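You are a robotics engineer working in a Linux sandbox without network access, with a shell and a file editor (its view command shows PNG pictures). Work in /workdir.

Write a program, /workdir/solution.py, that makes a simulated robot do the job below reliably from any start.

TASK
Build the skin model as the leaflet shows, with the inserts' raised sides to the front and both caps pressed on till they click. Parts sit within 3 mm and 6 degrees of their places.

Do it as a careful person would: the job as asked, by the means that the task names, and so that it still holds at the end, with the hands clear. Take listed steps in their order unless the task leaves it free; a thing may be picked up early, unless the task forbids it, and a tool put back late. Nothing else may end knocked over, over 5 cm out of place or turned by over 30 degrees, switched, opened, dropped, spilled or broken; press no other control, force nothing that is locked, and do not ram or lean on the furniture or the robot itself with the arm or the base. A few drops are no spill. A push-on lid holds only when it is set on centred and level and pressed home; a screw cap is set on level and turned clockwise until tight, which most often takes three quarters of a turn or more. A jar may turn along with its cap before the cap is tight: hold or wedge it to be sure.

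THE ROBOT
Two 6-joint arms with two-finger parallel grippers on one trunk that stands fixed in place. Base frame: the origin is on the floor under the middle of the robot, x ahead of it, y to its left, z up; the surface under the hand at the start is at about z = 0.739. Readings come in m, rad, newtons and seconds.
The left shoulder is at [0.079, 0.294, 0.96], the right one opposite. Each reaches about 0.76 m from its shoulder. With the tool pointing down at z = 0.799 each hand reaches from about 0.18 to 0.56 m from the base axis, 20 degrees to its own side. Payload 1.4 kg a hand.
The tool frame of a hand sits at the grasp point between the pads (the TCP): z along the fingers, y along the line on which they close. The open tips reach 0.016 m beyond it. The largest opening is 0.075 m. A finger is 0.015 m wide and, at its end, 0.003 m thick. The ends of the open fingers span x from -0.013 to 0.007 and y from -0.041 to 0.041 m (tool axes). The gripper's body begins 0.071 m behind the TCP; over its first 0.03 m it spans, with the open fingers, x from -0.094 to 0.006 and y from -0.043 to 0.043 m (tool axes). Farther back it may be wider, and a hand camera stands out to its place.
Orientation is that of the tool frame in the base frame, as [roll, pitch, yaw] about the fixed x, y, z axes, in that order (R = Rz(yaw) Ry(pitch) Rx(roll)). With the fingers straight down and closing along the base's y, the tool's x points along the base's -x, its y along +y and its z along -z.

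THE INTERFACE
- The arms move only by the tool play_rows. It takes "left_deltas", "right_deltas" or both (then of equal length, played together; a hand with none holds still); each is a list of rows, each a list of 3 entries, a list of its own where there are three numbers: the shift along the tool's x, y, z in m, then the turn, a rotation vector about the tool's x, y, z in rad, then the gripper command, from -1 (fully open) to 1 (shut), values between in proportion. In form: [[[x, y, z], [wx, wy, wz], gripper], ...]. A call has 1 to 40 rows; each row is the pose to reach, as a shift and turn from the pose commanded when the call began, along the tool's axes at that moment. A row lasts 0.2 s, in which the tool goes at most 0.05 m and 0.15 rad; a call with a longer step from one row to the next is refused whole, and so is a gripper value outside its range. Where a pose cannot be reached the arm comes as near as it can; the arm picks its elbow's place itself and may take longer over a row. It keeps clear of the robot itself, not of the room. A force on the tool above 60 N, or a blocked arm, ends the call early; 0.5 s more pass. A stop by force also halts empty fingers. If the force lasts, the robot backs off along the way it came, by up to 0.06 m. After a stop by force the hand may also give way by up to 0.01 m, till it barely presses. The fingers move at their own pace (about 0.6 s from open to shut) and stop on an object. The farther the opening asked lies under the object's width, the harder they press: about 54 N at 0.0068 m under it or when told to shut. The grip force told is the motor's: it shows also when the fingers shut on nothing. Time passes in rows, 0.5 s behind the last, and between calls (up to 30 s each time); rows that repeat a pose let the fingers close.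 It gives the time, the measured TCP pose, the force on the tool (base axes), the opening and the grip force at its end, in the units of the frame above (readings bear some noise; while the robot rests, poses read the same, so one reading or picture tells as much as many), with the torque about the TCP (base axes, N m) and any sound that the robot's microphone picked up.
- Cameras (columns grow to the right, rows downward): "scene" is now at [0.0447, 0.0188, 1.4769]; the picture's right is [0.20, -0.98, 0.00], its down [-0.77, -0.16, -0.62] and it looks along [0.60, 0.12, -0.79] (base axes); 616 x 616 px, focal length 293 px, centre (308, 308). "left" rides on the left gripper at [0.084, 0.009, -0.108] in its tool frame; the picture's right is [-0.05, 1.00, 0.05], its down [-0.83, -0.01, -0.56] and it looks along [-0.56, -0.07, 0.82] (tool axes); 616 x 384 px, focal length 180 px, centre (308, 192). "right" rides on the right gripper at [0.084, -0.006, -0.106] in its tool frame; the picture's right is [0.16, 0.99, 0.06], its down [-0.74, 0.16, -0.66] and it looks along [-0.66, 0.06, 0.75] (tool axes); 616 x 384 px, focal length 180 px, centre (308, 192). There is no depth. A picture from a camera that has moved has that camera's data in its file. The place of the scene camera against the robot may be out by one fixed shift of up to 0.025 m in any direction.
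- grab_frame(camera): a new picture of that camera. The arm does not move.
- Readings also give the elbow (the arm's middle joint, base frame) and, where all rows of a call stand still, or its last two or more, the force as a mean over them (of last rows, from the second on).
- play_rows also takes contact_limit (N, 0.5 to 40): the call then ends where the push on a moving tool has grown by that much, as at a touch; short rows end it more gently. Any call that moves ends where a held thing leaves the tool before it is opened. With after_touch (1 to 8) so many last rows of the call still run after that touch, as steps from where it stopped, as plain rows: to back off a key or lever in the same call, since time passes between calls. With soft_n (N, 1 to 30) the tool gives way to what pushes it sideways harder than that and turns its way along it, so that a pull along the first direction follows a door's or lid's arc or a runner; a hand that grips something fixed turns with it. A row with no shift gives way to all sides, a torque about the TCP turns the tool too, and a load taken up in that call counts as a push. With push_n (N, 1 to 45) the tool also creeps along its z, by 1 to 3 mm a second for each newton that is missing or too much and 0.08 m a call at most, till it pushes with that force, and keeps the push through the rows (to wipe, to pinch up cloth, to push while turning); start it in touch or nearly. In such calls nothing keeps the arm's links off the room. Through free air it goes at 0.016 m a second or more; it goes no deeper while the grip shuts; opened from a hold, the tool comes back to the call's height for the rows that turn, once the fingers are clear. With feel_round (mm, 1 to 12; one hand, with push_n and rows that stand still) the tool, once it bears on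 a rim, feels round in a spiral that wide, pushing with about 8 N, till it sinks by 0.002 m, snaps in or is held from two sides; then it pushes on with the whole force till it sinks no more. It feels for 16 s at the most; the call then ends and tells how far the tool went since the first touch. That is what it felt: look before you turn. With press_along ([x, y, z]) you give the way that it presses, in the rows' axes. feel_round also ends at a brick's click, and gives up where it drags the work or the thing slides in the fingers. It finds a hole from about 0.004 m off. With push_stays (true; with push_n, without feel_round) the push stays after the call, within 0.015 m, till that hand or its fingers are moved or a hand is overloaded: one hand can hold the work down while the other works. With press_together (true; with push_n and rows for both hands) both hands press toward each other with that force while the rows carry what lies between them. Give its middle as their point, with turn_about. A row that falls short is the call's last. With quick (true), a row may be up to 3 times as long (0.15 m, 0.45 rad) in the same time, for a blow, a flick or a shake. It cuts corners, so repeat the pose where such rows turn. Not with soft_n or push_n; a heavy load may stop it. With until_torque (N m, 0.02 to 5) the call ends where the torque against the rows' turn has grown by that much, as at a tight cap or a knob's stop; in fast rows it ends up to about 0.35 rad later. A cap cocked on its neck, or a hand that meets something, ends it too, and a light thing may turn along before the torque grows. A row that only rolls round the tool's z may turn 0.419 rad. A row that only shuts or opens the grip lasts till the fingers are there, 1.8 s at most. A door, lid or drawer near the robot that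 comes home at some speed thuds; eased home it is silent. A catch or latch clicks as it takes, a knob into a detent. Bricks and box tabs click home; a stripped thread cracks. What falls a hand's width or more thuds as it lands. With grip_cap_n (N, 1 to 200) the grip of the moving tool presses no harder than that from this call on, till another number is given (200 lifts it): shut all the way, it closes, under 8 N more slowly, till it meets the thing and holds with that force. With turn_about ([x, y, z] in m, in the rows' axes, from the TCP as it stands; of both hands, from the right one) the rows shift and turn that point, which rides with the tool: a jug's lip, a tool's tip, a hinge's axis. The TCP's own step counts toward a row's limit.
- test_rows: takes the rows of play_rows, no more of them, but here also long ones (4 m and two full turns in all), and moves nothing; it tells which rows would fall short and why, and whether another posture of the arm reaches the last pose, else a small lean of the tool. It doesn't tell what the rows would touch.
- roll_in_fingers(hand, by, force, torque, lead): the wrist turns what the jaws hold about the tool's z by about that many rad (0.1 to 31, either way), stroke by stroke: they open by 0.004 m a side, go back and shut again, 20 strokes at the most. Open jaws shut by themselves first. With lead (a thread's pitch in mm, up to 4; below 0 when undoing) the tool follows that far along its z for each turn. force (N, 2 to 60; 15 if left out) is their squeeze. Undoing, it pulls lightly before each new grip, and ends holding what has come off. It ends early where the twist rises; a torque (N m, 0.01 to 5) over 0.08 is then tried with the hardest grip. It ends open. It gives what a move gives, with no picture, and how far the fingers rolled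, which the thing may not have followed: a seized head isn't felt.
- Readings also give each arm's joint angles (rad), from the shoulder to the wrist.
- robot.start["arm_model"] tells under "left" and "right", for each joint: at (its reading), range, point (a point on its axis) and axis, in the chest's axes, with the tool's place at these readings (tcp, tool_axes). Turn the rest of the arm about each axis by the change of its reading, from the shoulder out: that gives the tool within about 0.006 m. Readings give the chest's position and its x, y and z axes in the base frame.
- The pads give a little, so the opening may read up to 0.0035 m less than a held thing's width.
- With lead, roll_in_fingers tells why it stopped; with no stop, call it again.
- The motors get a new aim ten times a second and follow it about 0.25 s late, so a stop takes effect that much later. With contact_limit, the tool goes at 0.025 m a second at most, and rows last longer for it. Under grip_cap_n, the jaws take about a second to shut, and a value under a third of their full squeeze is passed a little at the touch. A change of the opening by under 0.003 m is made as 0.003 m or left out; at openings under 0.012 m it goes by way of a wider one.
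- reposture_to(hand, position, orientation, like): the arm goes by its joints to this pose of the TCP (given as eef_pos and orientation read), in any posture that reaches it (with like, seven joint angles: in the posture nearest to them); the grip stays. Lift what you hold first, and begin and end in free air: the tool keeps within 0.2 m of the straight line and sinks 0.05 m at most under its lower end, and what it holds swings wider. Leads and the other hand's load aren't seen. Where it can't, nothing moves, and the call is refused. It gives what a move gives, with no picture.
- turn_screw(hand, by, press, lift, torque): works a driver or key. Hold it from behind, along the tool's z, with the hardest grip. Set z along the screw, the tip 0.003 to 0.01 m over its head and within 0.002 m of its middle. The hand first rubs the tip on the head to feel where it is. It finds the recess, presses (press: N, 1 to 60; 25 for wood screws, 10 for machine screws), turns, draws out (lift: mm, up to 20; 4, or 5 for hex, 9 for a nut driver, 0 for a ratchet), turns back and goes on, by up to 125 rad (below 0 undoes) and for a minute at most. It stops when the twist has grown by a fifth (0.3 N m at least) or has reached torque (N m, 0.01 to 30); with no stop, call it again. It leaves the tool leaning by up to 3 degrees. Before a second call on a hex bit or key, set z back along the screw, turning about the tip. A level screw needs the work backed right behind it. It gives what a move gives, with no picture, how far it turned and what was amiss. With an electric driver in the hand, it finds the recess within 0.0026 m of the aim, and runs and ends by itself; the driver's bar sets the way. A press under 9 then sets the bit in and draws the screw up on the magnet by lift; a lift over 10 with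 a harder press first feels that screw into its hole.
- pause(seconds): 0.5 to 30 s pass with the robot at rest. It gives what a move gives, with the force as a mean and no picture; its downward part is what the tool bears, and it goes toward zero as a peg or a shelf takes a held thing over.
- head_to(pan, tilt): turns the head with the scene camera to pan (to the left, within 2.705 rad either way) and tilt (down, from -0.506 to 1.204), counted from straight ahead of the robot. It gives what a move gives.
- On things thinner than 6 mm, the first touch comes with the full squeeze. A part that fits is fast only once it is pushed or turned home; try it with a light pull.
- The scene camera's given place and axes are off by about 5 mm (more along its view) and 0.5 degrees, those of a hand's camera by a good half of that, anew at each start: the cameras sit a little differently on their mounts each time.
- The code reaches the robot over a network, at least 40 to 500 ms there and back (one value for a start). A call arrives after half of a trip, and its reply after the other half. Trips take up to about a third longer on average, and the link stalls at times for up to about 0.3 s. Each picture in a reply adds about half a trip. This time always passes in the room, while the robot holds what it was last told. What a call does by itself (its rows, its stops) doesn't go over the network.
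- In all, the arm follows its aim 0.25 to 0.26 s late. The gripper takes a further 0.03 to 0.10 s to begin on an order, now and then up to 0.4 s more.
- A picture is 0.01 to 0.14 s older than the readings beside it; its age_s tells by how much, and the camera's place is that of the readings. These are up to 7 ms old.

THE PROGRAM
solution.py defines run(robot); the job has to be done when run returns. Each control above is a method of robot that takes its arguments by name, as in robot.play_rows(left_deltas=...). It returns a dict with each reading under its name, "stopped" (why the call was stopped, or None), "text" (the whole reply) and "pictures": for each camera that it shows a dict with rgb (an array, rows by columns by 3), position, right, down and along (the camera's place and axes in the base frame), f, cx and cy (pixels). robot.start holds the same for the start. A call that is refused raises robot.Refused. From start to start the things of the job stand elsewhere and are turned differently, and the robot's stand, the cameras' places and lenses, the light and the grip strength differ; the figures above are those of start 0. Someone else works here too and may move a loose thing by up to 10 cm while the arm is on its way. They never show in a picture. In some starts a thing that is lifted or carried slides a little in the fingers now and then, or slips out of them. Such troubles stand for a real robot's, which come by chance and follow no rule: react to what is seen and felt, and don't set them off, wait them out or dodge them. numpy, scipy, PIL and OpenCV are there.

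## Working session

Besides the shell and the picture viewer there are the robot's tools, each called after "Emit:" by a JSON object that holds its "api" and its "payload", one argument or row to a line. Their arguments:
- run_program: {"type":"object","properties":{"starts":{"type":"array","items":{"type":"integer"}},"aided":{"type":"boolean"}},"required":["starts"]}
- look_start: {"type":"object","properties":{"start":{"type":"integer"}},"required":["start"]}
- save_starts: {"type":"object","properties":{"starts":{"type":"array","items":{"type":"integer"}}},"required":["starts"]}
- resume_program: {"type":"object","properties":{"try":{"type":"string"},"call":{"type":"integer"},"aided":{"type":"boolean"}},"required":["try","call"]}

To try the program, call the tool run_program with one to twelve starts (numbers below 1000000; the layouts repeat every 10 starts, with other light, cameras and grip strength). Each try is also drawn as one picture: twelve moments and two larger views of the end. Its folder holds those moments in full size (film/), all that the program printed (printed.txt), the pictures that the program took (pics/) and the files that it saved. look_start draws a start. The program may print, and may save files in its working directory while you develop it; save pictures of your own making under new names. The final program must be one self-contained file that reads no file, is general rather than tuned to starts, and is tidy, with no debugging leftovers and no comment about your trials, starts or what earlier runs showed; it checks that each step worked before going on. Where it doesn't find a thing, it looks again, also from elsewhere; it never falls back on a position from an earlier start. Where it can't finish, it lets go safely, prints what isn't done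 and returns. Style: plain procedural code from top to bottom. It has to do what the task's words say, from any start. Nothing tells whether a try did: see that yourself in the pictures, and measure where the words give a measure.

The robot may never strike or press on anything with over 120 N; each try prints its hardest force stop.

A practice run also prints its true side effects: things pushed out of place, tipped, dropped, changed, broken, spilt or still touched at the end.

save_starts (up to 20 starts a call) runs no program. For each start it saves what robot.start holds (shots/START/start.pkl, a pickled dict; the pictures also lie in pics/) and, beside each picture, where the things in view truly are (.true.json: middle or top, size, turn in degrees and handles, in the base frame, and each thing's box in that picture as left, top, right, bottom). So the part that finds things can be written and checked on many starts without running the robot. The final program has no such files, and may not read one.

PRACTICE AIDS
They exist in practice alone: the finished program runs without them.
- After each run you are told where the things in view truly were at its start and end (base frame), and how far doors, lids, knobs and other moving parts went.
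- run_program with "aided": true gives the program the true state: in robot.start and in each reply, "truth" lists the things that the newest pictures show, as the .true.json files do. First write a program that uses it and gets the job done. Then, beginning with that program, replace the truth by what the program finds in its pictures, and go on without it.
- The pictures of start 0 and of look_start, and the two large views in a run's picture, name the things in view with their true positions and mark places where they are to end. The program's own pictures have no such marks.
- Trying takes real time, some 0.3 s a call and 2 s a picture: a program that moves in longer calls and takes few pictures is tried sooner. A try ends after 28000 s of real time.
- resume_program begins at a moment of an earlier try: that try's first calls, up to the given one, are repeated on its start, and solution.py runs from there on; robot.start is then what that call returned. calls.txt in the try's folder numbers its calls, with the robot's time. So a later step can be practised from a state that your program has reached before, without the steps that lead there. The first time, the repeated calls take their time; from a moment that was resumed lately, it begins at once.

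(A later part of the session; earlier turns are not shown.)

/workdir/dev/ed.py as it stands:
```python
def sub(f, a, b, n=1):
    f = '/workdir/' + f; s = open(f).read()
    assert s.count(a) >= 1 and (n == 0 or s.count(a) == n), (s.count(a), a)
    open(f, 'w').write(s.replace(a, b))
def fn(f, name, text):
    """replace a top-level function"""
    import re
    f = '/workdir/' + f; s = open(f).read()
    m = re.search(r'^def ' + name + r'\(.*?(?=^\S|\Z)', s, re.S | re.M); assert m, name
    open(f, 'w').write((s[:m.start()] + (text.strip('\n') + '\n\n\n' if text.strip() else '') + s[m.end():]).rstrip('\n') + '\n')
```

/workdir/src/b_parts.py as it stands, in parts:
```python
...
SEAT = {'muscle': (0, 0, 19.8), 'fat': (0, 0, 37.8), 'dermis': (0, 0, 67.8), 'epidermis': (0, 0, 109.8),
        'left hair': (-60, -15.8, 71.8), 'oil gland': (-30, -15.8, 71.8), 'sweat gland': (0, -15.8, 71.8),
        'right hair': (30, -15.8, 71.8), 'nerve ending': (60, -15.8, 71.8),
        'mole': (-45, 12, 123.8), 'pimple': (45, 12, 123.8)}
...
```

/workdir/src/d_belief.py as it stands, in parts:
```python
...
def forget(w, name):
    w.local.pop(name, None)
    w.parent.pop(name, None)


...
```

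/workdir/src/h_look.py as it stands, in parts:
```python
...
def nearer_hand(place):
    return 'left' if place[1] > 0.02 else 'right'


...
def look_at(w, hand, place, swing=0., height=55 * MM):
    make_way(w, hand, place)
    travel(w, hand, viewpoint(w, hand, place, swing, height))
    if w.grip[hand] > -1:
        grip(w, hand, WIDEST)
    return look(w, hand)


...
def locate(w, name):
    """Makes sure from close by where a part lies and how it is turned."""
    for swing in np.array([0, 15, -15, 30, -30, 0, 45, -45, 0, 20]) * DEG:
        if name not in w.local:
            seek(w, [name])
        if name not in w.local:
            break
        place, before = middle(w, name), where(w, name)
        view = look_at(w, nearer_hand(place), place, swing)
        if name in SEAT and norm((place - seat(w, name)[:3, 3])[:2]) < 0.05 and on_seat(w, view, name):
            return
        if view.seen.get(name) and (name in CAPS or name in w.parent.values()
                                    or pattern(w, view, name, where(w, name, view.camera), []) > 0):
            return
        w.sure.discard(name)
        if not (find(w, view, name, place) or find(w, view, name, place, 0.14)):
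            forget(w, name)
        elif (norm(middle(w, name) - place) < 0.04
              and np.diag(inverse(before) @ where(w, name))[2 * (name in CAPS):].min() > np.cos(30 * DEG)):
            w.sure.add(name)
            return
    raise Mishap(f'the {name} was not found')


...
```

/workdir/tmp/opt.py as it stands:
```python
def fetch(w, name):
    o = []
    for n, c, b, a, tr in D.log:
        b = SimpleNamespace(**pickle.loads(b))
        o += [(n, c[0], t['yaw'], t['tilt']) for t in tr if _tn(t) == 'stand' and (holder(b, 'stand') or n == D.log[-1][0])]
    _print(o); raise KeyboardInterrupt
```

```bash
cd /workdir && cat src/e_see.py
```

```text
# ---------------------------------------------------------------- fitting outlines to pictures

def make_view(camera, picture):
    rgb = np.asarray(picture['rgb'], np.float32)
    view = SimpleNamespace(camera=camera, f=picture['f'], centre=np.array([picture['cx'], picture['cy']]) - 0.5,
                           size=np.array(rgb.shape[1::-1]), rgb=cv2.GaussianBlur(rgb, (0, 0), 0.5), maps={})
    rows, columns = np.mgrid[0:rgb.shape[0]:4, 0:rgb.shape[1]:4].reshape(2, -1)
    downward = rays(view, np.c_[columns, rows]) @ camera_pose(picture)[2, :3] < -0.45
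    sample = view.rgb[rows, columns]
    grey = (sample.min(1) > 110) & (sample.max(1) < 250) & (np.ptp(sample, axis=1) < 0.3 * sample.max(1))
    sample = np.r_[sample[grey & downward if (grey & downward).sum() > 200 else grey], [(1, 1, 1)]]
    white = np.median(unit(sample), axis=0)
    view.hsv = cv2.cvtColor(np.float32(ramp(view.rgb * white.max() / white / 255)), cv2.COLOR_RGB2HSV)
    dy, dx = np.gradient(view.rgb, axis=(0, 1))
    grain = np.dstack([(dx * dx - dy * dy).sum(2), 2 * (dx * dy).sum(2)])
    view.grain = grain / (cv2.dilate((dx * dx + dy * dy).sum(2), np.ones((3, 3)))[..., None] + 100)
    return view


def rays(view, spots):
    return unit(np.c_[(spots - view.centre) / view.f, np.ones(len(spots))])


def project(view, points):
    return view.centre + view.f * points[..., :2] / np.maximum(points[..., 2:], 1e-3)


def pixels(image, spots, how=cv2.INTER_LINEAR):
    grid = np.float32(spots).reshape(len(spots), -1, 2)
    return cv2.remap(image, grid, None, how, borderMode=cv2.BORDER_REPLICATE).reshape(spots.shape[:-1] + image.shape[2:])


def likeness(view, name):
    """How well each pixel's colour suits the part, from 0 to 1."""
    if name not in view.maps:
        hue, width, pale, rich, dark, light = COLOUR[name]
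        h, s, v = cv2.split(view.hsv)
        glare = ramp((v - 0.96) / 0.03)
        width, pale = width * (1 + 0.6 * glare), pale * (1 - 0.45 * glare)
        view.maps[name] = (ramp(1 + (width - np.abs((h - hue + 180) % 360 - 180)) / 10)
                           * ramp((2 * s + 0.02) / (pale + 0.01) - 1) * ramp(1 + (rich - s) / 0.15)
                           * ramp((2 * v + 0.02) / (dark + 0.01) - 1) * ramp(1 + (light - v) / 0.15))
    return view.maps[name]


def cues(view, name, blur):
    """Blurred maps of the edges' directions and of the borders of the part's colour, or of the stand's darkness."""
    if blur not in view.maps:
        view.maps[blur] = cv2.GaussianBlur(view.grain, (0, 0), blur) * (1 + 0.9 * blur)
    if (name, blur) not in view.maps:
        inside = ramp(np.log(0.7 / (view.hsv[..., 2] + 0.03)) / 2) if name == 'stand' else likeness(view, name)
        dy, dx = np.gradient(cv2.GaussianBlur(inside, (0, 0), blur) * (0.7 + 2.3 * blur))
        view.maps[name, blur] = np.dstack([view.maps[blur], -dx, -dy])
    return view.maps[name, blur]


def agreement(view, name, marks, spots, blur):
    """How well the marks suit the picture at each set of spots. A rod's marks go to its two sides in turn."""
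    x, y = marks['normal'].T
    wanted = np.float32(np.c_[x * x - y * y, 2 * x * y, x * marks['rim'], y * marks['rim']])
    sides = marks['normal'] * (marks['width'] * (-1) ** np.arange(len(x)))[:, None]
    return np.minimum(np.einsum('smc,mc->sm', pixels(cues(view, name, blur), spots + sides), wanted), 1.6).mean(1)


def select(marks, which):
    return {key: values[which] for key, values in marks.items()}


def outline(view, shape, T, size, step=1.5):
    """Marks along the lines that a shape shows, where T is its pose in the camera's frame."""
    eye = inverse(T)[:3, 3] / size
    starts, ends, one, two = shape.edges.transpose(1, 0, 2)
    faces_one, faces_two = ((eye - starts) * one).sum(1) > 0, ((eye - starts) * two).sum(1) > 0
    lines = [np.c_[starts, ends, one + two, faces_one ^ faces_two, np.zeros(len(starts))][faces_one | faces_two]]
    if len(shape.hull):
        seen = apply(T, shape.hull * size)
        axis = unit(seen.mean(0))
        side = unit(np.cross(axis, [0.3, 0.9, 0.1]))
        flat = seen @ np.c_[side, np.cross(axis, side)] / (seen @ axis)[:, None]
        starts = shape.hull[cv2.convexHull(np.float32(1000 * flat), returnPoints=False)[:, 0]]
        ends = np.roll(starts, -1, 0)
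        out = unit(np.cross(ends - starts, starts - eye))
        out *= np.sign(((starts - shape.hull.mean(0)) * out).sum(1))[:, None]
        lines.append(np.c_[starts, ends, out, np.ones(len(out)), np.zeros(len(out))])
    lines += [[(x, y, low, x, y, high, 1, 0, 0, 0, radius)] for x, y, low, high, radius in shape.rods]
    lines = np.concatenate(lines)
    starts, ends = lines[:, :3] * size, lines[:, 3:6] * size
    lengths = np.minimum(norm(project(view, apply(T, ends)) - project(view, apply(T, starts))), 250) / step
    along = np.arange(0.5, lengths.sum())
    line = np.searchsorted(np.cumsum(lengths), along)
    point = ends[line] + ((np.cumsum(lengths)[line] - along) / lengths[line])[:, None] * (starts - ends)[line]
    seen = apply(T, point)
    across = unit(np.cross(seen, (ends - starts)[line] @ T[:3, :3].T))
    across *= np.where((across * (lines[line, 6:9] @ T[:3, :3].T)).sum(1) < 0, -1, 1)[:, None]
    spot = project(view, seen)
    marks = dict(point=point, seen=seen, spot=spot, normal=unit(across[:, :2]), rim=lines[line, 9] > 0, line=line,
                 width=lines[line, 10] * size * view.f / np.maximum(seen[:, 2] * norm(across[:, :2]), 1e-3))
    return select(marks, (seen[:, 2] > 0.02) & (spot > 4).all(1) & (spot < view.size - 5).all(1))


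def screens(w, camera, name):
    """The other solids that may hide a part from a camera, each as planes in the camera's frame."""
    solids = []
    for other in known(w):
        if other != name:
            T = where(w, camera, other)
            slack = -0.5 * MM if 'stand' in (name, w.parent.get(name)) and w.parent[other] == 'stand' else 0.5 * MM
            solids += [(solid * [1, 1, 1, scale(w)] - [0, 0, 0, slack]) @ T
                       for solid in SHAPE[other].solids + SHAPE[other].posts]
    for hand in HANDS:
        T = where(w, camera, hand)
        solids += [(solid - [0, 0, 0, 1.5 * MM]) @ shifted(y=-share * w.opening[hand]) @ T
                   for solid, share in GRIPPER_SOLIDS]
    return [solid for solid in solids if solid[:, 3].max() > 0]


def in_sight(points, solids):
    clear = np.ones(len(points), bool)
    for solid in solids:
        slope = solid[:, :3] @ points.T
        crossing = -solid[:, 3:] / np.where(np.abs(slope) < 1e-12, 1e-12, slope)
        clear &= np.where(slope < 0, crossing, 0).max(0) >= np.where(slope < 0, 1, crossing).min(0)
    return clear


def visible_marks(view, name, T, size, solids, step=1.5):
    """The marks that nothing hides. The stand's lower rim is left out, since it merges with its shadow."""
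    if name == 'fingers':
        return outline(view, SHAPE[name], T, 1, step)
    marks = outline(view, SHAPE[name], T, size, step)
    own = [(solid * [1, 1, 1, size] + [0, 0, 0, 0.05 * MM]) @ inverse(T) for solid in SHAPE[name].solids]
    shadowed = (name == 'stand') & (marks['point'][:, 2] < 10 * MM)
    return select(marks, in_sight(marks['seen'], solids + own) & ~shadowed)


def measure(view, marks, reach):
    """For each mark: how far off the picture's edge lies, how strong it is, and how much darker it gets outward."""
    half = int(2 * (reach + 2 + marks['width'].max()))
    along = np.arange(-half, half + 1) / 2
    spots = marks['spot'][:, None] + along[:, None] * marks['normal'][:, None]
    side = marks['normal'][:, None, ::-1] * [1, -1]
    profile = sum(pixels(view.rgb, spots + k * side, cv2.INTER_CUBIC) for k in (-0.8, 0, 0.8)) / 3
    power = norm(cv2.GaussianBlur(np.gradient(profile, 0.5, axis=1), (5, 1), 0.8))
    for k in np.flatnonzero(marks['width']):
        width = max(marks['width'][k], 1)
        power[k] = np.sqrt(np.interp(along - width, along, power[k]) * np.interp(along + width, along, power[k]))
    peaks = (power >= np.roll(power, 1, 1)) & (power >= np.roll(power, -1, 1)) & (np.abs(along) <= reach)
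    k = np.clip((power * peaks * np.exp(-(along / reach) ** 2)).argmax(1), 3, len(along) - 4)
    each = np.arange(len(k))
    before, top, after = power[each, k - 1], power[each, k], power[each, k + 1]
    offset = along[k] + 0.25 * np.clip((after - before) / np.maximum(2 * top - before - after, 1e-6), -1, 1)
    inside, outside = profile[each, k - 3], profile[each, k + 3]
    share = unit(inside - outside) ** 2
    darkening = np.tanh(3 * (share * (inside - outside) / (np.abs(inside + outside) + 20)).sum(1))
    return offset, top * peaks[each, k], darkening * (marks['width'] == 0)


def mark_slopes(view, marks, T, size, normal):
    """How far each mark moves along a normal with the part's twist and with its size."""
    seen, point = marks['seen'], marks['point']
    slope = view.f / seen[:, 2:] * np.c_[normal, -(normal * seen[:, :2]).sum(1) / seen[:, 2]] @ T[:3, :3]
    return np.c_[slope, np.cross(point, slope), (slope * point).sum(1) / size]


def search(w, view, name, marks, T, root):
    """Tries poses within what is believed, from coarse to fine; gives the best in standard deviations."""
    marks = select(marks, slice(None, None, 1 + len(marks['line']) // 160))
    motion = mark_slopes(view, marks, T, scale(w), marks['normal']) @ root[:7]
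    _, sway, axes = np.linalg.svd(motion / np.sqrt(len(motion) / 2), full_matrices=False)
    point = marks['point']
    moves = np.stack([root[:3, k] + np.cross(root[3:6, k], point) + point * root[6, k] for k in range(8)])
    moves = np.float32(moves @ T[:3, :3].T)
    best = w.random.normal(size=(int(np.clip(100 * sway[0], 100, 1200)), 8)) * (sway > 0.7) @ axes
    best[:len(best) // 5] = 0
    tries = best
    for blur in [blur for blur in (8, 8, 4, 4, 2, 2, 1, 1) if blur < max(sway[0], 1.5)]:
        steps = w.random.normal(size=(300, 8)) * np.minimum(0.6 * blur / (sway + 1e-9), 0.5) * (sway > 0.3)
        tries = np.r_[tries, best[w.random.integers(len(best), size=300)] + steps @ axes]
        spots = project(view, np.float32(marks['seen']) + np.tensordot(np.float32(tries), moves, 1))
        merit = agreement(view, name, marks, spots, blur) - 0.008 * (tries ** 2).sum(1)
        tries = best = tries[np.argsort(-merit)[:15]]
    return best[0]


def match(w, view, name, solids=None, found=None):
    """Fits a part's outline near its believed pose, or near one found before.

    Gives None where too little of it is in sight.
    """
    carrier = w.parent[view.camera] if name == 'fingers' else name
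    start, twists = relative(w, carrier, view.camera)
    extras = [0, 1 + CAMERAS.index(view.camera)]
    slopes = np.r_[twists, np.eye(UNKNOWNS)[SLOT['sundries']][extras] * [[name != 'fingers'], [1]]]
    before = slopes @ w.cov @ slopes.T + np.diag(np.r_[spread(0.8 * norm(start[:3, 3]), 0.08), 0.001, 0.04] ** 2)
    root = np.linalg.cholesky(before)
    solids = screens(w, view.camera, name) if solids is None else solids
    marks = visible_marks(view, name, start, scale(w), solids)
    if len(marks['line']) < 9:
        return None
    if found is None:
        best = search(w, view, name, marks, start, root)
    else:
        best = np.r_[np.linalg.solve(root[:6, :6], to_six(inverse(start) @ found)), 0, 0]
    for reach in (3, 2, 1.5, 1.5):
        change = root @ best
        T = start @ from_six(change)
        size, bias = w.numbers['sundries'][extras] + change[6:]
        marks = visible_marks(view, name, T, size, solids)
        if len(marks['line']) < 9:
            return None
        offset, strength, darkening = measure(view, marks, reach)
        motion = np.c_[mark_slopes(view, marks, T, size, marks['normal']), darkening] @ root
        trust = strength ** 2 / (strength ** 2 + 64) / (0.09 + 0.02 * np.bincount(marks['line'])[marks['line']])
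        wanted = offset - bias * darkening + motion @ best
        for tolerance in (0.8, 0.6, 0.45, 0.45):
            weight = trust / (1 + ((wanted - motion @ best) / (tolerance * reach)) ** 2) ** 2
            information = motion.T @ (motion * weight[:, None]) + np.eye(8)
            best = np.linalg.solve(information, motion.T @ (weight * wanted))
    hits = (np.abs(wanted - motion @ best) < 0.8) * ramp(strength / 3 - 0.7)
    shares = (marks['normal'] @ circle(0, 0, 1, 12)[:6].T) ** 6
    support = (hits.mean() + ((hits @ shares + 3 * hits.mean()) / (shares.sum(0) + 3)).min()) / 2
    inner = (marks['spot'] - 1.8 * marks['normal'])[marks['rim']]
    colour = 0.5
    if len(inner) > 5:
        burnt_out = (pixels(view.rgb, inner).mean(1) > 238) * (COLOUR[name][5] == 1)
        colour = np.maximum(pixels(likeness(view, name), inner), 0.5 * burnt_out).mean()
    return SimpleNamespace(frame=carrier, camera=view.camera, slopes=slopes, before=before, change=root @ best,
                           after=root @ np.linalg.solve(information, root.T), pose=start @ from_six(root @ best),
                           marks=marks, support=support, colour=colour, surprise=norm(best))


def sound(fit):
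    return fit is not None and fit.support > 0.5 and fit.support + fit.colour > 1 and fit.surprise < 6


def worth(fit):
    return fit.support + 0.5 * fit.colour - 0.015 * fit.surprise ** 2 if fit else -np.inf
```

```bash
cd /workdir && cat dev/build.py dev/mk.py dev/dbg.py dev/ev.py
```

```text
import sys, glob
# usage: build.py [extra files...]   -> solution.py ; 'final' = src only
parts = [open(f).read().strip('\n') for f in sorted(glob.glob('/workdir/src/*.py'))]
parts += [open(f).read().strip('\n') for f in sys.argv[1:]]
open('/workdir/solution.py', 'w').write('\n\n\n'.join(parts) + '\n')
# usage: mk.py [run=runs/011_start0] [step='nerve ending'] [stop=name]  -> builds debug solution
import sys, pickle, os
a = dict(x.split('=', 1) for x in sys.argv[1:])
s = ''
if 'run' in a:
    cp = pickle.load(open(a['run'] + '/log.pkl', 'rb'))['checkpoints']
    n = [n for n, (name, _) in cp.items() if name == a['step']][int(a.get('k', 0))]
    import zlib, base64
    s += f"import zlib, base64\nRESUME = ({n}, zlib.decompress(base64.b64decode({base64.b64encode(zlib.compress(cp[n][1]))!r})), {a['step']!r})\n"
    print('resume at call', n)
if 'stop' in a: s += f"STOP_AT = {a['stop']!r}\n"
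if 'extra' in a: s += open(a['extra']).read()
open('/workdir/tmp/opt.py', 'w').write(s)
os.system('cd /workdir && python dev/build.py dev/dbg.py tmp/opt.py')
# ---- dev only
np.set_printoptions(legacy='1.25')
import pickle, traceback, time as _time
np.set_printoptions(precision=2, suppress=True, linewidth=220)
D = SimpleNamespace(n=0, log=[], truth=[], depth=0, fits=[], t=0, last=None, calls=[], checkpoints={})
def _snap(w, skip=('robot', 'room')):
    return pickle.dumps({k: np.float16(v) if k == 'room' else v for k, v in vars(w).items() if k not in skip})
def _p(*a): D.lines.append(f'{D.n:4d} ' + ' ' * D.depth + ' '.join(map(str, a)))
D.lines = []
_print = print
def print(*a): _p('##', *a)
def _tn(t):
    n = t['name'].replace('skin model ', '').replace(' layer', '').replace(' insert', '').replace(' cap', '')
    return 'hair' if n.startswith('hair') else n
class _Spy:
    def __init__(s, r): s.r = r; s.start = r.start; s.Refused = r.Refused
    def __getattr__(s, k):
        def f(**kw):
            D.n += 1; r = getattr(s.r, k)(**kw)
            if k == 'grab_frame': D.truth = r.get('truth', [])
            else:
                D.last = r; D.t = r.get('time_s', D.t)
                D.calls.append((D.n, k, kw, {a: b for a, b in r.items() if a not in ('pictures', 'truth')}))
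                odd = [l for l in r.get('text', '').split('\n') if l and not l.startswith(('left_', 'right_', 'time_s', 'chest', 'head pan', 'stops so far', 'left joints', 'right joints'))]
                if odd or r.get('stopped'): _p('!!', r.get('stopped'), odd)
            return r
        return f
def _wrap(name, after=None):
    f = globals().get(name)
    if f is None: return
    def g(w, *a, **k):
        if not after: _p(name, *[x for x in a if isinstance(x, str)]); D.depth += 1
        try: r = f(w, *a, **k)
        finally: D.depth -= not after
        if after: after(w, r, *a, **k)
        return r
    globals()[name] = g
def _moved(tag):
    def after(w, r, hand, *a, **k):
        goal = a[0]; T = where(w, hand); n = held_by(w, hand); s = ''
        if n in SEAT and 'stand' in w.local and (n not in INSERTS or w.parent.get('dermis') == 'stand'):
            e = to_six(inverse(seat(w, n, mouth(n))) @ where(w, n)) / spread(1, 1)
            if norm(e[:2]) < 20: s = f'rel {e.round(1)}'
        _p(tag, hand[0], (T[:3, 3] / MM).round(), 'err', ((T - goal)[:3, 3] / MM).round(1), round(norm(to_six(inverse(T) @ goal)[3:]) / DEG, 1), 'F', np.array(D.last[hand + '_wrist_force']).round(), s, 'deeper' * bool(k.get('deeper')))
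    return after
for _n in 'survey seek locate bring_stand pick put pull fetch fit_in line_up enter watch let_go park plan_rearrangement set_aside press check recover push_home'.split(): _wrap(_n)
_wrap('come_down', _moved('down')); _wrap('move', _moved('move'))
_wrap('offset', lambda w, r, n: w.parent[n] == 'stand' and _p('offset', np.array(r) / MM))
_wrap('on_seat', lambda w, r, v, n: _p('on_seat', r, [(round(f.support, 2), round(float(f.colour), 2), round(f.surprise, 1)) for m, f in D.fits[-9:] if f and m == n][:3]))
_wrap('grip', lambda w, r, h, o: _p('grip', h[0], round(o / MM), round(w.opening[h] / MM, 1)))
_wrap('find', lambda w, r, v, n, *a, **k: _p('find', n, r, *([(middle(w, n) / MM).round(), round(heading(where(w, n)) / DEG), round(tilt(where(w, n)) / DEG)] if r else []), *[(t['centre'], t['yaw'], t['tilt']) for t in D.truth if _tn(t) == n.replace('left ', '').replace('right ', '')]))
_wrap('match', lambda w, r, v, n, *a, **k: D.fits.append((n, r)))
_look = look
def look(w, camera, *a, **k):
    before = _snap(w); D.fits = []; v = _look(w, camera, *a, **k); last = {}; cnt = {}
    for n, f in D.fits:
        if f: last[n] = f; cnt[n] = cnt.get(n, 0) + 1
    _p('look', camera[0], *[f"{n[:4]}{'+' if v.seen.get(n) else '-'}" + (f"({f.support:.2f} {f.colour:.2f} {f.surprise:.1f} x{cnt[n]} n{len(f.marks['line'])})" if cnt[n] > 1 else '') for n, f in last.items()])
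    D.log.append((D.n, camera, before, _snap(w, ('robot', 'room', 'cov')), D.truth)); return v
_step = step
def step(w, name):
    D.checkpoints[D.n] = (name, _snap(w, ('robot',))); _p('==== STEP', name, 't', D.t)
    if name == globals().get('STOP_AT'): raise KeyboardInterrupt
    return _step(w, name)
_run = run
def run(robot):
    robot = _Spy(robot); t0 = _time.process_time()
    try:
        if 'RESUME' in globals():
            D.n, s, nm = RESUME; w = SimpleNamespace(robot=robot, **{**dict(elbow_room=0.), **pickle.loads(s)}); STEPS = list(sum(STAGES, ())); hasattr(w, 'room') or setattr(w, 'room', np.min([(np.abs(apply(inverse(T), GRID))[..., :2] - h).max(2) - .045 for T, h in w.trays], 0)); build(w, STEPS[STEPS.index(nm):])
        else: _run(robot)
    except KeyboardInterrupt: pass
    except BaseException:
        _p('CRASH', traceback.format_exc()[-900:])
    finally:
        open('trace.txt', 'w').write('\n'.join(D.lines) + '\n')
        pickle.dump(dict(looks=D.log, calls=D.calls, checkpoints=D.checkpoints), open('log.pkl', 'wb'))
        import resource; _print('MB', resource.getrusage(0).ru_maxrss // 1024, 'cpu', round(_time.process_time() - t0), 'looks', len(D.log), [' '.join(l.replace('## Trying again: the','').split())[:40] for l in D.lines if '##' in l or 'CRASH' in l][-8:])
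# events in runs: belief jumps of held parts, true jumps of unheld things, pecks
exec(open('/workdir/dev/lib.py').read())
for r in sys.argv[1:]:
    d = pickle.load(open(r + '/log.pkl', 'rb')); last = {}; out = []; touched = set()
    for n, cam, b, a, truth in d['looks']:
        b, a = (SimpleNamespace(**pickle.loads(x)) for x in (b, a))
        for h in HANDS:
            p = held_by(b, h)
            if p:
                touched.add('hair' if p in HAIRS else p)
                if a.parent.get(p) != h: continue
                e = to_six(a.local[p] @ inverse(b.local[p])) / spread(1, 1); m = (a.local[p] - b.local[p])[:3, 3] / MM
                if norm(m) > 2.2 or norm(e[3:]) > 3: out.append(f'{n}{cam[0]} held {p[:5]} {m.round(1)} {e[3:].round(1)}')
        for t in truth:
            k = tname(t)
            if k == 'hair' or 'plug' in k: continue
            if k in last and k not in touched and norm(np.array(t['centre']) - last[k]['centre']) > 0.004: out.append(f"{n} moved {k} {((np.array(t['centre']) - last[k]['centre']) / MM).round()} {t['yaw'] - last[k]['yaw']}")
            last[k] = t
    tr = open(r + '/trace.txt').read().split('==== STEP ')[1:]
    print(r[5:], 'pecks', [s.count('deeper') for s in tr], 'looks', [s.count('look ') for s in tr]); print('   ' + '; '.join(' '.join(o.split()) for o in out))
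```

```bash
cd /workdir && cat src/d_belief.py src/f_find.py
```

```text
# ---------------------------------------------------------------- what is believed, and how surely
# Frames form a tree. Each has six unknowns; so have each arm's joint errors and the sundries
# (the kit's size, and by how much each camera shifts an edge toward its darker side).

CAMERAS = ('scene camera', 'left camera', 'right camera')
FRAMES = ('table',) + HANDS + CAMERAS + PARTS
NUMBERS = ('left joints', 'right joints', 'sundries')
SLOT = {name: slice(6 * k, 6 * k + 6) for k, name in enumerate(FRAMES + NUMBERS)}
UNKNOWNS = 6 * len(SLOT)


def spread(shift, angle):
    """Standard deviations from mm and degrees, one for all axes or one for each."""
    return np.r_[np.ones(3) * shift * MM, np.ones(3) * angle * DEG]


ARM_PLAY = spread(1.2, 0.3)


def new_world(robot):
    w = SimpleNamespace(robot=robot, cov=np.zeros((UNKNOWNS, UNKNOWNS)), local={}, parent={}, joints={}, opening={},
                        numbers={name: np.zeros(6) for name in NUMBERS}, random=np.random.default_rng(0), sure=set())
    read(w, robot.start)
    w.numbers['sundries'][:4] = 0.96, 0.2, 0.2, 0.2
    w.cov[SLOT['sundries'], SLOT['sundries']] = np.diag([0.03, 0.15, 0.15, 0.15, 0, 0]) ** 2
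    believe(w, 'table', None, shifted(z=0.739), spread((0, 0, 8), 0))
    for hand in HANDS:
        joints = SLOT[hand + ' joints']
        w.cov[joints, joints] = np.diag([0.025, 0.02, 0.025, 0.03, 0.045, 0.055]) ** 2
        believe(w, hand, None, np.eye(4), ARM_PLAY)
        mount = inverse(where(w, hand)) @ camera_pose(robot.start['pictures'][hand])
        believe(w, hand + ' camera', hand, mount, spread(3, 0.35))
    return w


def copy_of(w):
    return SimpleNamespace(**{**vars(w), 'local': dict(w.local), 'parent': dict(w.parent), 'cov': w.cov.copy()})


def read(w, reply):
    for hand in HANDS:
        rotation = Rotation.from_euler('xyz', reply[hand + '_orientation']).as_matrix()
        w.joints[hand] = joints_for(hand, pose(reply[hand + '_eef_pos'], rotation))
        w.opening[hand] = reply[hand + '_gripper_width']


def camera_pose(picture):
    axes = np.array([picture['right'], picture['down'], picture['along']]).T
    return pose(picture['position'], Rotation.from_matrix(axes).as_matrix())


def scale(w):
    return w.numbers['sundries'][0]


def frame(w, name):
    """A frame's pose in the base frame, and the twist that each unknown gives it."""
    T, J = np.eye(4), np.zeros((6, UNKNOWNS))
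    if name in HANDS:
        T, J[:, SLOT[name + ' joints']] = tool_at(name, w.joints[name] + w.numbers[name + ' joints'])
    elif w.parent[name]:
        T, J = frame(w, w.parent[name])
    T = T @ w.local[name]
    J[:, SLOT[name]] = adjoint(T)
    return T, J


def where(w, name, seen_from=None):
    T = frame(w, name)[0]
    return inverse(where(w, seen_from)) @ T if seen_from else T


def relative(w, name, seen_from):
    """One frame's pose in another, and the twist in its own axes that each unknown gives it."""
    (T, J), (base, base_J) = frame(w, name), frame(w, seen_from)
    return inverse(base) @ T, adjoint(inverse(T)) @ (J - base_J)


def loosen(w, name, deviations, about=None):
    """Makes a pose less sure, along the parent's axes or about a frame given in the parent's."""
    about = pose(w.local[name][:3, 3]) if about is None else about
    A = adjoint(inverse(w.local[name]) @ about) * deviations
    w.cov[SLOT[name], SLOT[name]] += A @ A.T


def believe(w, name, parent, T, deviations, about=None):
    w.parent[name], w.local[name] = parent, T
    w.cov[SLOT[name]] = w.cov[:, SLOT[name]] = 0
    loosen(w, name, deviations, about)


def forget(w, name):
    w.local.pop(name, None)
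    w.parent.pop(name, None)


def shake(w, hand, amount):
    """The play in an arm settles anew as it moves."""
    kept, slot = np.exp(-amount), SLOT[hand]
    w.local[hand] = from_six(kept * to_six(w.local[hand]))
    w.cov[slot] *= kept
    w.cov[:, slot] *= kept
    w.cov[slot, slot] += (1 - kept ** 2) * np.diag(ARM_PLAY ** 2)


def distrust(w):
    """Lets the pictures to come overrule what has been learnt about the arms and the kit's size."""
    for name in NUMBERS:
        w.cov[SLOT[name], SLOT[name]] += 0.008 ** 2 * np.eye(6)


def nudge(w, change):
    for name in w.local:
        w.local[name] = w.local[name] @ from_six(change[SLOT[name]])
    for name in NUMBERS:
        w.numbers[name] = w.numbers[name] + change[SLOT[name]]


def accept(w, fit):
    """Takes a fitted outline into the belief."""
    gain = w.cov @ np.linalg.solve(fit.before, fit.slopes).T
    change = gain @ fit.change
    aim = where(w, fit.frame, fit.camera) @ from_six(fit.slopes @ change)
    nudge(w, change)
    for _ in range(2):
        nudge(w, gain[:, :6] @ to_six(inverse(where(w, fit.frame, fit.camera)) @ aim))
    w.cov -= gain @ (fit.before - fit.after) @ gain.T
    w.cov = (w.cov + w.cov.T) / 2


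def known(w):
    return [name for name in PARTS if name in w.local and w.parent[name] in w.local]


def held_by(w, hand):
    return next((name for name in known(w) if w.parent[name] == hand), None)


def holder(w, name):
    return w.parent[name] if w.parent.get(name) in HANDS else None


def apart_from(w, name):
    """The known parts other than this one and what rides on it."""
    return [other for other in known(w) if name not in (other, w.parent[other])]


def middle(w, name):
    return apply(where(w, name), SHAPE[name].middle * scale(w))


def table_height(w):
    return w.local['table'][2, 3]
# ---------------------------------------------------------------- finding parts

CELL = 2.5 * MM
GRID = np.stack(np.meshgrid(np.arange(0.12, 0.82, CELL), np.arange(-0.6, 0.7, CELL), 0, indexing='ij'), -1)[:, :, 0]
INSET = np.minimum(GRID - GRID[0, 0], GRID[-1, -1] - GRID)[..., :2].min(2)
FLIPS = (turned(z=np.pi), turned(x=np.pi), turned(y=np.pi))


def small(name):
    return name in INSERTS + CAPS


def from_above(w, view, image, height):
    """A picture as a map of the table, true at this height over it."""
    points = apply(inverse(where(w, view.camera)), GRID + (table_height(w) + height) * UP)
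    spots = project(view, points)
    inside = (points[..., 2] > 0.03) & (spots > 0).all(-1) & (spots < view.size - 1).all(-1)
    return (pixels(image, spots).T * inside.T).T


def patch(view, points):
    mask = np.zeros(view.rgb.shape[:2], np.uint8)
    if points[:, 2].min() > 0.005:
        cv2.fillConvexPoly(mask, cv2.convexHull(np.int32(project(view, points).round())), 1)
    return cv2.dilate(mask, np.ones((5, 5))) > 0


def blobs(w, view, name, near, reach):
    """Places where a patch of the part's colour and size shows, each with how well it stands out."""
    like = np.max([likeness(view, part) for part in PARTS if name in (part, w.parent.get(part))], axis=0)
    for other in apart_from(w, name):
        mask = patch(view, apply(where(w, other, view.camera), SHAPE[other].corners * scale(w)))
        if mask.any() and like[mask].mean() > 0.1:
            like[mask] = 0
    height = (3 + SIZE[name][2] / 2) * MM
    plan = from_above(w, view, like, height)
    busy = from_above(w, view, np.maximum(ramp(5 * view.hsv[..., 1] - 0.6), likeness(view, 'stand')), height)
    radius = (7 if small(name) else 22 if name in LAYERS else 45) * MM / CELL
    inner, outer = (cv2.GaussianBlur(np.dstack([plan, busy]), (0, 0), k * radius) for k in (1, 2.5))
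    merit = (inner[..., 0] - outer[..., 0]) * ramp((INSET - 0.01) / 0.12)
    if small(name):
        merit *= np.clip(1.6 - 2 * outer[..., 1] / (inner[..., 1] + 0.01), 0.3, 1)
    if near is not None:
        merit *= norm(GRID[..., :2] - near[:2]) < reach
    peaks = (merit > 0.02) & (merit == cv2.dilate(merit, np.ones((9, 9))))
    return [(GRID[peaks][k] + (table_height(w) + height) * UP, merit[peaks][k]) for k in np.argsort(-merit[peaks])[:3]]


def floor_at(w, place, name):
    """The height on which a part comes to rest here: another part's top, or else the table or a tray."""
    tops = [table_height(w) + (0 if name == 'stand' else 3 * MM)]
    for other in apart_from(w, name):
        if not small(other) and not holder(w, other):
            T, size = where(w, other), np.array(SIZE[other]) * MM * scale(w)
            if (np.abs(apply(inverse(T), place))[:2] < size[:2]).all():
                tops.append(T[2, 3] + size[2])
    return max(tops)


def resting(w, name, T, place, floor):
    """The pose of a part that is turned like T and rests on a floor with its middle over a place."""
    T = pose(rotation=T[:3, :3])
    T[:2, 3] = place[:2] - apply(T, SHAPE[name].middle * scale(w))[:2]
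    T[2, 3] = floor - apply(T, SHAPE[name].corners * scale(w))[:, 2].min()
    return T


def guesses(w, view, name, place, toppled):
    """The resting poses whose outlines best suit the picture around a place."""
    camera = where(w, view.camera)
    ray = (place - camera[:3, 3]) / (place[2] - camera[2, 3])
    for point in place + np.arange(0.13, -0.001, -0.005)[:, None] * ray:
        floor = floor_at(w, point, name)
        if point[2] - place[2] <= floor - table_height(w):
            break
    rests = [np.eye(4)] + toppled * ([turned(x=np.pi / 2)] + [turned(y=np.pi / 2)] * (name in INSERTS))
    sway = (6 if small(name) else 25) * MM * view.f / apply(inverse(camera), place)[2]
    shifts = np.array(list(product(np.linspace(-sway, sway, 9), repeat=2)))
    found = []
    for rest in rests:
        for yaw in [0] if name in CAPS else np.arange(0, 180 if name in INSERTS[:3] else 360, 12) * DEG:
            T = resting(w, name, turned(z=yaw) @ rest, place, floor)
            T[:2, 3] += ray[:2] * (apply(T, SHAPE[name].middle * scale(w))[2] - place[2])
            marks = outline(view, SHAPE[name], inverse(camera) @ T, scale(w))
            if len(marks['line']) >= 8:
                merit = agreement(view, name, marks, marks['spot'] + shifts[:, None], 1 if sway < 5 else 2 if sway < 16 else 4)
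                centre = apply(T, SHAPE[name].middle * scale(w))
                aim = camera[:3, :3] @ rays(view, project(view, apply(inverse(camera), [centre])) + shifts[merit.argmax()])[0]
                T[:3, 3] += camera[:3, 3] + aim * (centre[2] - camera[2, 3]) / aim[2] - centre
                found.append((merit.max(), T))
    return [T for _, T in sorted(found, key=lambda guess: -guess[0])[:2 + 2 * toppled]]


def pattern(w, view, name, T, solids):
    """Above zero where the face that should show the part's pattern does, below zero where it does not."""
    if name not in PATTERN:
        return 0
    face, light, dark = PATTERN[name]
    light, dark = (apply(T, np.array(points) * MM * scale(w)) for points in (light, dark))
    shown = in_sight(light, solids) & in_sight(dark, solids) & (unit(dark) @ T[:3, :3] @ face < -0.25)
    if not shown.any():
        return 0
    channels = [1] if name == 'oil gland' else [0, 1, 2]
    light, dark = (pixels(view.rgb, project(view, points[shown]))[:, channels].mean(1) + 1 for points in (light, dark))
    light, dark = light.min() if name in CAPS else light.mean(), dark.mean()
    return np.tanh(10 * (light - dark) / (light + dark) - 0.75)


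def lay(w, name, T, deviations):
    """Believes a part to lie on the table in this pose."""
    T = inverse(w.local['table']) @ T
    believe(w, name, 'table', T, deviations, pose(apply(T, SHAPE[name].middle * scale(w))))


def lose(w, name):
    """All that is known of a part now is that it has come down about here."""
    lay(w, name, resting(w, name, np.eye(4), middle(w, name), table_height(w)), spread(30, 30))
    w.sure.discard(name)


def judge(w, view, name, T, leaning, bonus):
    """Fits a part near a guessed pose, flat or leaning, and rates the result. Gives None for a bad fit."""
    shift, spin = (4, 10) if small(name) else (12, 5)
    if leaning:
        doubt = spread((shift, shift, 4 if small(name) else 8), (12, 12, spin))
    else:
        doubt = spread((shift, shift, 0.3 if name == 'stand' else 2), (0.3, 0.3, spin))
    trial = copy_of(w)
    trial.cov *= 0
    trial.cov[SLOT['sundries'], SLOT['sundries']] = w.cov[SLOT['sundries'], SLOT['sundries']]
    lay(trial, name, T, doubt)
    twists = relative(trial, name, view.camera)[1] * (np.diag(trial.cov) == 0)
    trial.cov[SLOT[name], SLOT[name]] += np.diag(np.minimum(np.diag(twists @ w.cov @ twists.T), spread(5, 3) ** 2))
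    solids = screens(trial, view.camera, name)
    fit = match(trial, view, name, solids)
    if not sound(fit):
        return None
    centre = pose(apply(T, SHAPE[name].middle * scale(w)))
    moved = to_six(inverse(centre) @ where(w, view.camera) @ fit.pose @ inverse(T) @ centre)
    T = centre @ from_six(moved * [1, 1, leaning, leaning, leaning, 1]) @ inverse(centre) @ T
    shown = len(fit.marks['line']) / len(visible_marks(view, name, fit.pose, scale(w), [])['line'])
    suits = fit.support + fit.colour + 0.5 * shown + 0.25 * pattern(w, view, name, fit.pose, solids)
    likely = bonus + 0.1 * T[2, 2] - 0.02 * T[1, 0] - 0.08 * leaning
    return SimpleNamespace(merit=suits + likely, pose=T, seen=fit.pose, doubt=doubt, leaning=leaning, bonus=bonus)


def cap_roll(w, view, name, T):
    """How a cap is rolled over. Its outline is about the same in any pose: it has toppled if its dark bore shows."""
    centre = pose(SHAPE[name].middle * scale(w))
    rolls = [centre @ turned(z=yaw * DEG) @ turned(x=roll * DEG) @ inverse(centre)
             for yaw in range(0, 360, 12) for roll in range(100, 180, 8)]
    marked = [pattern(w, view, name, T @ roll, []) for roll in rolls]
    return rolls[np.argmax(marked)] if max(marked) > 0.8 else np.eye(4)


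def find(w, view, name, near=None, reach=0.04, toppled=True):
    """Searches a picture for a part, all over the table or near a place; tells whether it was found."""
    tilted = toppled and name in LAYERS + INSERTS
    centre = pose(SHAPE[name].middle * scale(w))
    found = [judge(w, view, name, shifted(z=5 * MM * leaning) @ T, leaning, 2 * merit)
             for place, merit in blobs(w, view, name, near, reach)
             for T in guesses(w, view, name, place, tilted) for leaning in range(1 + tilted)]
    found = sorted(filter(None, found), key=lambda one: -one.merit)[:1 + 3 * tilted]
    found += [judge(w, view, name, one.pose @ centre @ flip @ inverse(centre), one.leaning, one.bonus)
              for one in found for flip in FLIPS[:1 + 2 * tilted]]
    if not found:
        return False
    best = max(filter(None, found), key=lambda one: one.merit)
    roll = cap_roll(w, view, name, best.seen) if toppled and name in CAPS else np.eye(4)
    lay(w, name, best.pose @ roll, best.doubt * [8, 8, 1, 1, 1, 1])
    fit = match(w, view, name, found=best.seen @ roll)
    if fit:
        accept(w, fit)
    return True


def unsettle(w, name, amount):
    """Allows for a part having shifted by some mm, in the ways that its support leaves free."""
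    if w.parent[name] in HANDS:
        tipping = 1.5 if name == 'stand' else 0.3 / max(amount, 1)
        loosen(w, name, amount * spread((1, 0.1, 1), (tipping, tipping if name in CAPS else 2, tipping)), PADS)
    elif w.parent[name] == 'stand':
        loosen(w, name, spread(0.15, 1) if small(name) else spread((0.5, 0.5, 0.3), (0.1, 0.1, 0.5)))
    else:
        loosen(w, name, amount * spread((1, 1, 0.1), (0.1, 0.1, 3 if small(name) else 0.7)))


def track(w, view, names):
    """Fits the parts that are near enough, the largest in the picture first.

    Tells for each one that is in sight whether it is about where it was believed to be.
    """
    hand = w.parent[view.camera]
    distance = {name: norm(middle(w, name) - where(w, view.camera)[:3, 3]) for name in names}
    seen = {}
    for name in sorted(names, key=lambda name: distance[name] + small(name)):
        fit = match(w, view, name) if not hand or distance[name] < (0.3 if small(name) else 0.45) else None
        if fit is None:
            continue
        fit = max(fit, match(w, view, name, found=where(w, name, view.camera)), key=worth)
        trial = copy_of(w)
        anchors = {base for other in seen if seen[other] for base in (other, w.parent[other])}
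        for amount in (1.5, 6):
            if worth(fit) > 1.1 or (w.parent[name] == 'stand' and 'stand' in anchors and amount > 2):
                break
            unsettle(trial, name, amount)
            if hand and not anchors & {'stand', 'table'}:
                loosen(trial, hand, ARM_PLAY)
            if w.parent[name] == 'stand' and 'stand' not in anchors:
                unsettle(trial, 'stand', amount)
            other = match(trial, view, name)
            if sound(other) and worth(other) > max(worth(fit) + 0.07, 0.85):
                fit, w.cov = other, trial.cov.copy()
        seen[name] = sound(fit)
        if seen[name]:
            accept(w, fit)
    return seen
```

```bash
cd /workdir && cat > tmp/e1.py <<'EOF'
from ed import *
sub('src/h_look.py', """        view = look_at(w, nearer_hand(place), place, swing)
        if name in SEAT""", """        try:
            view = look_at(w, nearer_hand(place), place, swing)
        except Mishap:
            if name not in w.sure:
                forget(w, name)
            continue
        if name in SEAT""")
EOF
./py tmp/e1.py && ./py dev/mk.py && ./py dev/ev.py runs/022* runs/023* | grep pecks
```

```text
022_start40 pecks [1, 1, 1, 1, 1, 1, 1, 1, 1, 1, 1] looks [20, 11, 11, 9, 9, 9, 9, 9, 11, 10, 10]
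022_start41 pecks [1, 1, 1, 1, 1, 1, 1, 1, 1, 1, 1] looks [13, 15, 17, 10, 13, 11, 15, 9, 11, 13, 17]
022_start42 pecks [1, 1, 1, 1, 1, 1, 1, 1, 1, 1, 1] looks [14, 9, 11, 18, 9, 9, 9, 13, 9, 12, 10]
022_start43 pecks [1, 2, 1, 1, 1, 1, 1, 1, 1, 2, 1] looks [17, 9, 11, 9, 9, 11, 9, 9, 13, 9, 9]
022_start44 pecks [1, 1, 1, 1, 1, 1, 1, 1, 0, 1, 8, 1] looks [15, 15, 11, 20, 9, 13, 9, 11, 7, 11, 27, 11]
022_start45 pecks [1, 1, 1, 1, 3, 1, 1, 1, 1, 1, 1] looks [15, 9, 11, 9, 24, 9, 9, 11, 9, 9, 9]
022_start46 pecks [1, 1, 1, 1, 1, 1, 1, 1, 1, 1, 1] looks [13, 9, 11, 11, 9, 15, 13, 15, 12, 9, 9]
022_start47 pecks [1, 1, 1, 1, 1, 1, 1, 1, 1, 1, 1] looks [17, 15, 11, 9, 9, 9, 9, 11, 13, 19, 11]
022_start48 pecks [3, 1, 1, 1, 1, 1, 1, 1, 1, 1, 1] looks [18, 13, 11, 9, 11, 9, 9, 9, 13, 10, 10]
022_start49 pecks [1, 1, 1, 1, 2, 1, 1, 1, 1, 1, 1] looks [13, 11, 16, 11, 11, 9, 9, 9, 13, 12, 9]
023_start50 pecks [1, 1, 0, 0] looks [23, 21, 12, 0]
023_start51 pecks [0, 1, 1, 1, 1, 1, 1, 1, 1, 1, 1] looks [11, 9, 11, 12, 11, 10, 9, 9, 11, 10, 9]
023_start52 pecks [1, 1, 1, 1, 1, 2, 1, 1, 1, 1, 1] looks [15, 13, 11, 9, 9, 9, 9, 11, 9, 9, 9]
023_start53 pecks [1, 1, 1, 1, 1, 1, 1, 1, 1, 1, 1] looks [24, 9, 13, 9, 11, 11, 12, 9, 13, 9, 11]
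023_start54 pecks [2, 1, 1, 1, 1, 1, 1, 1, 1, 1, 1] looks [17, 11, 11, 9, 9, 9, 9, 9, 11, 9, 9]
023_start55 pecks [1, 6, 1, 1, 1, 1, 1, 1, 1, 1, 1] looks [17, 17, 13, 9, 9, 11, 9, 11, 13, 10, 14]
023_start56 pecks [1, 1, 1, 1, 1, 1, 1, 1, 1, 1, 1] looks [13, 9, 11, 11, 9, 9, 9, 9, 12, 13, 9]
023_start57 pecks [1, 1, 1, 1, 1, 1, 1, 1, 1, 1, 1] looks [16, 13, 13, 9, 13, 10, 9, 11, 11, 10, 10]
023_start58 pecks [1, 1, 1, 1, 1, 1, 1, 1, 1, 1, 1] looks [19, 11, 13, 11, 11, 9, 9, 15, 13, 10, 11]
023_start59 pecks [2, 1, 1, 1, 1, 1, 1, 1, 1, 1, 1] looks [18, 9, 19, 13, 11, 9, 9, 9, 13, 13, 11]
```

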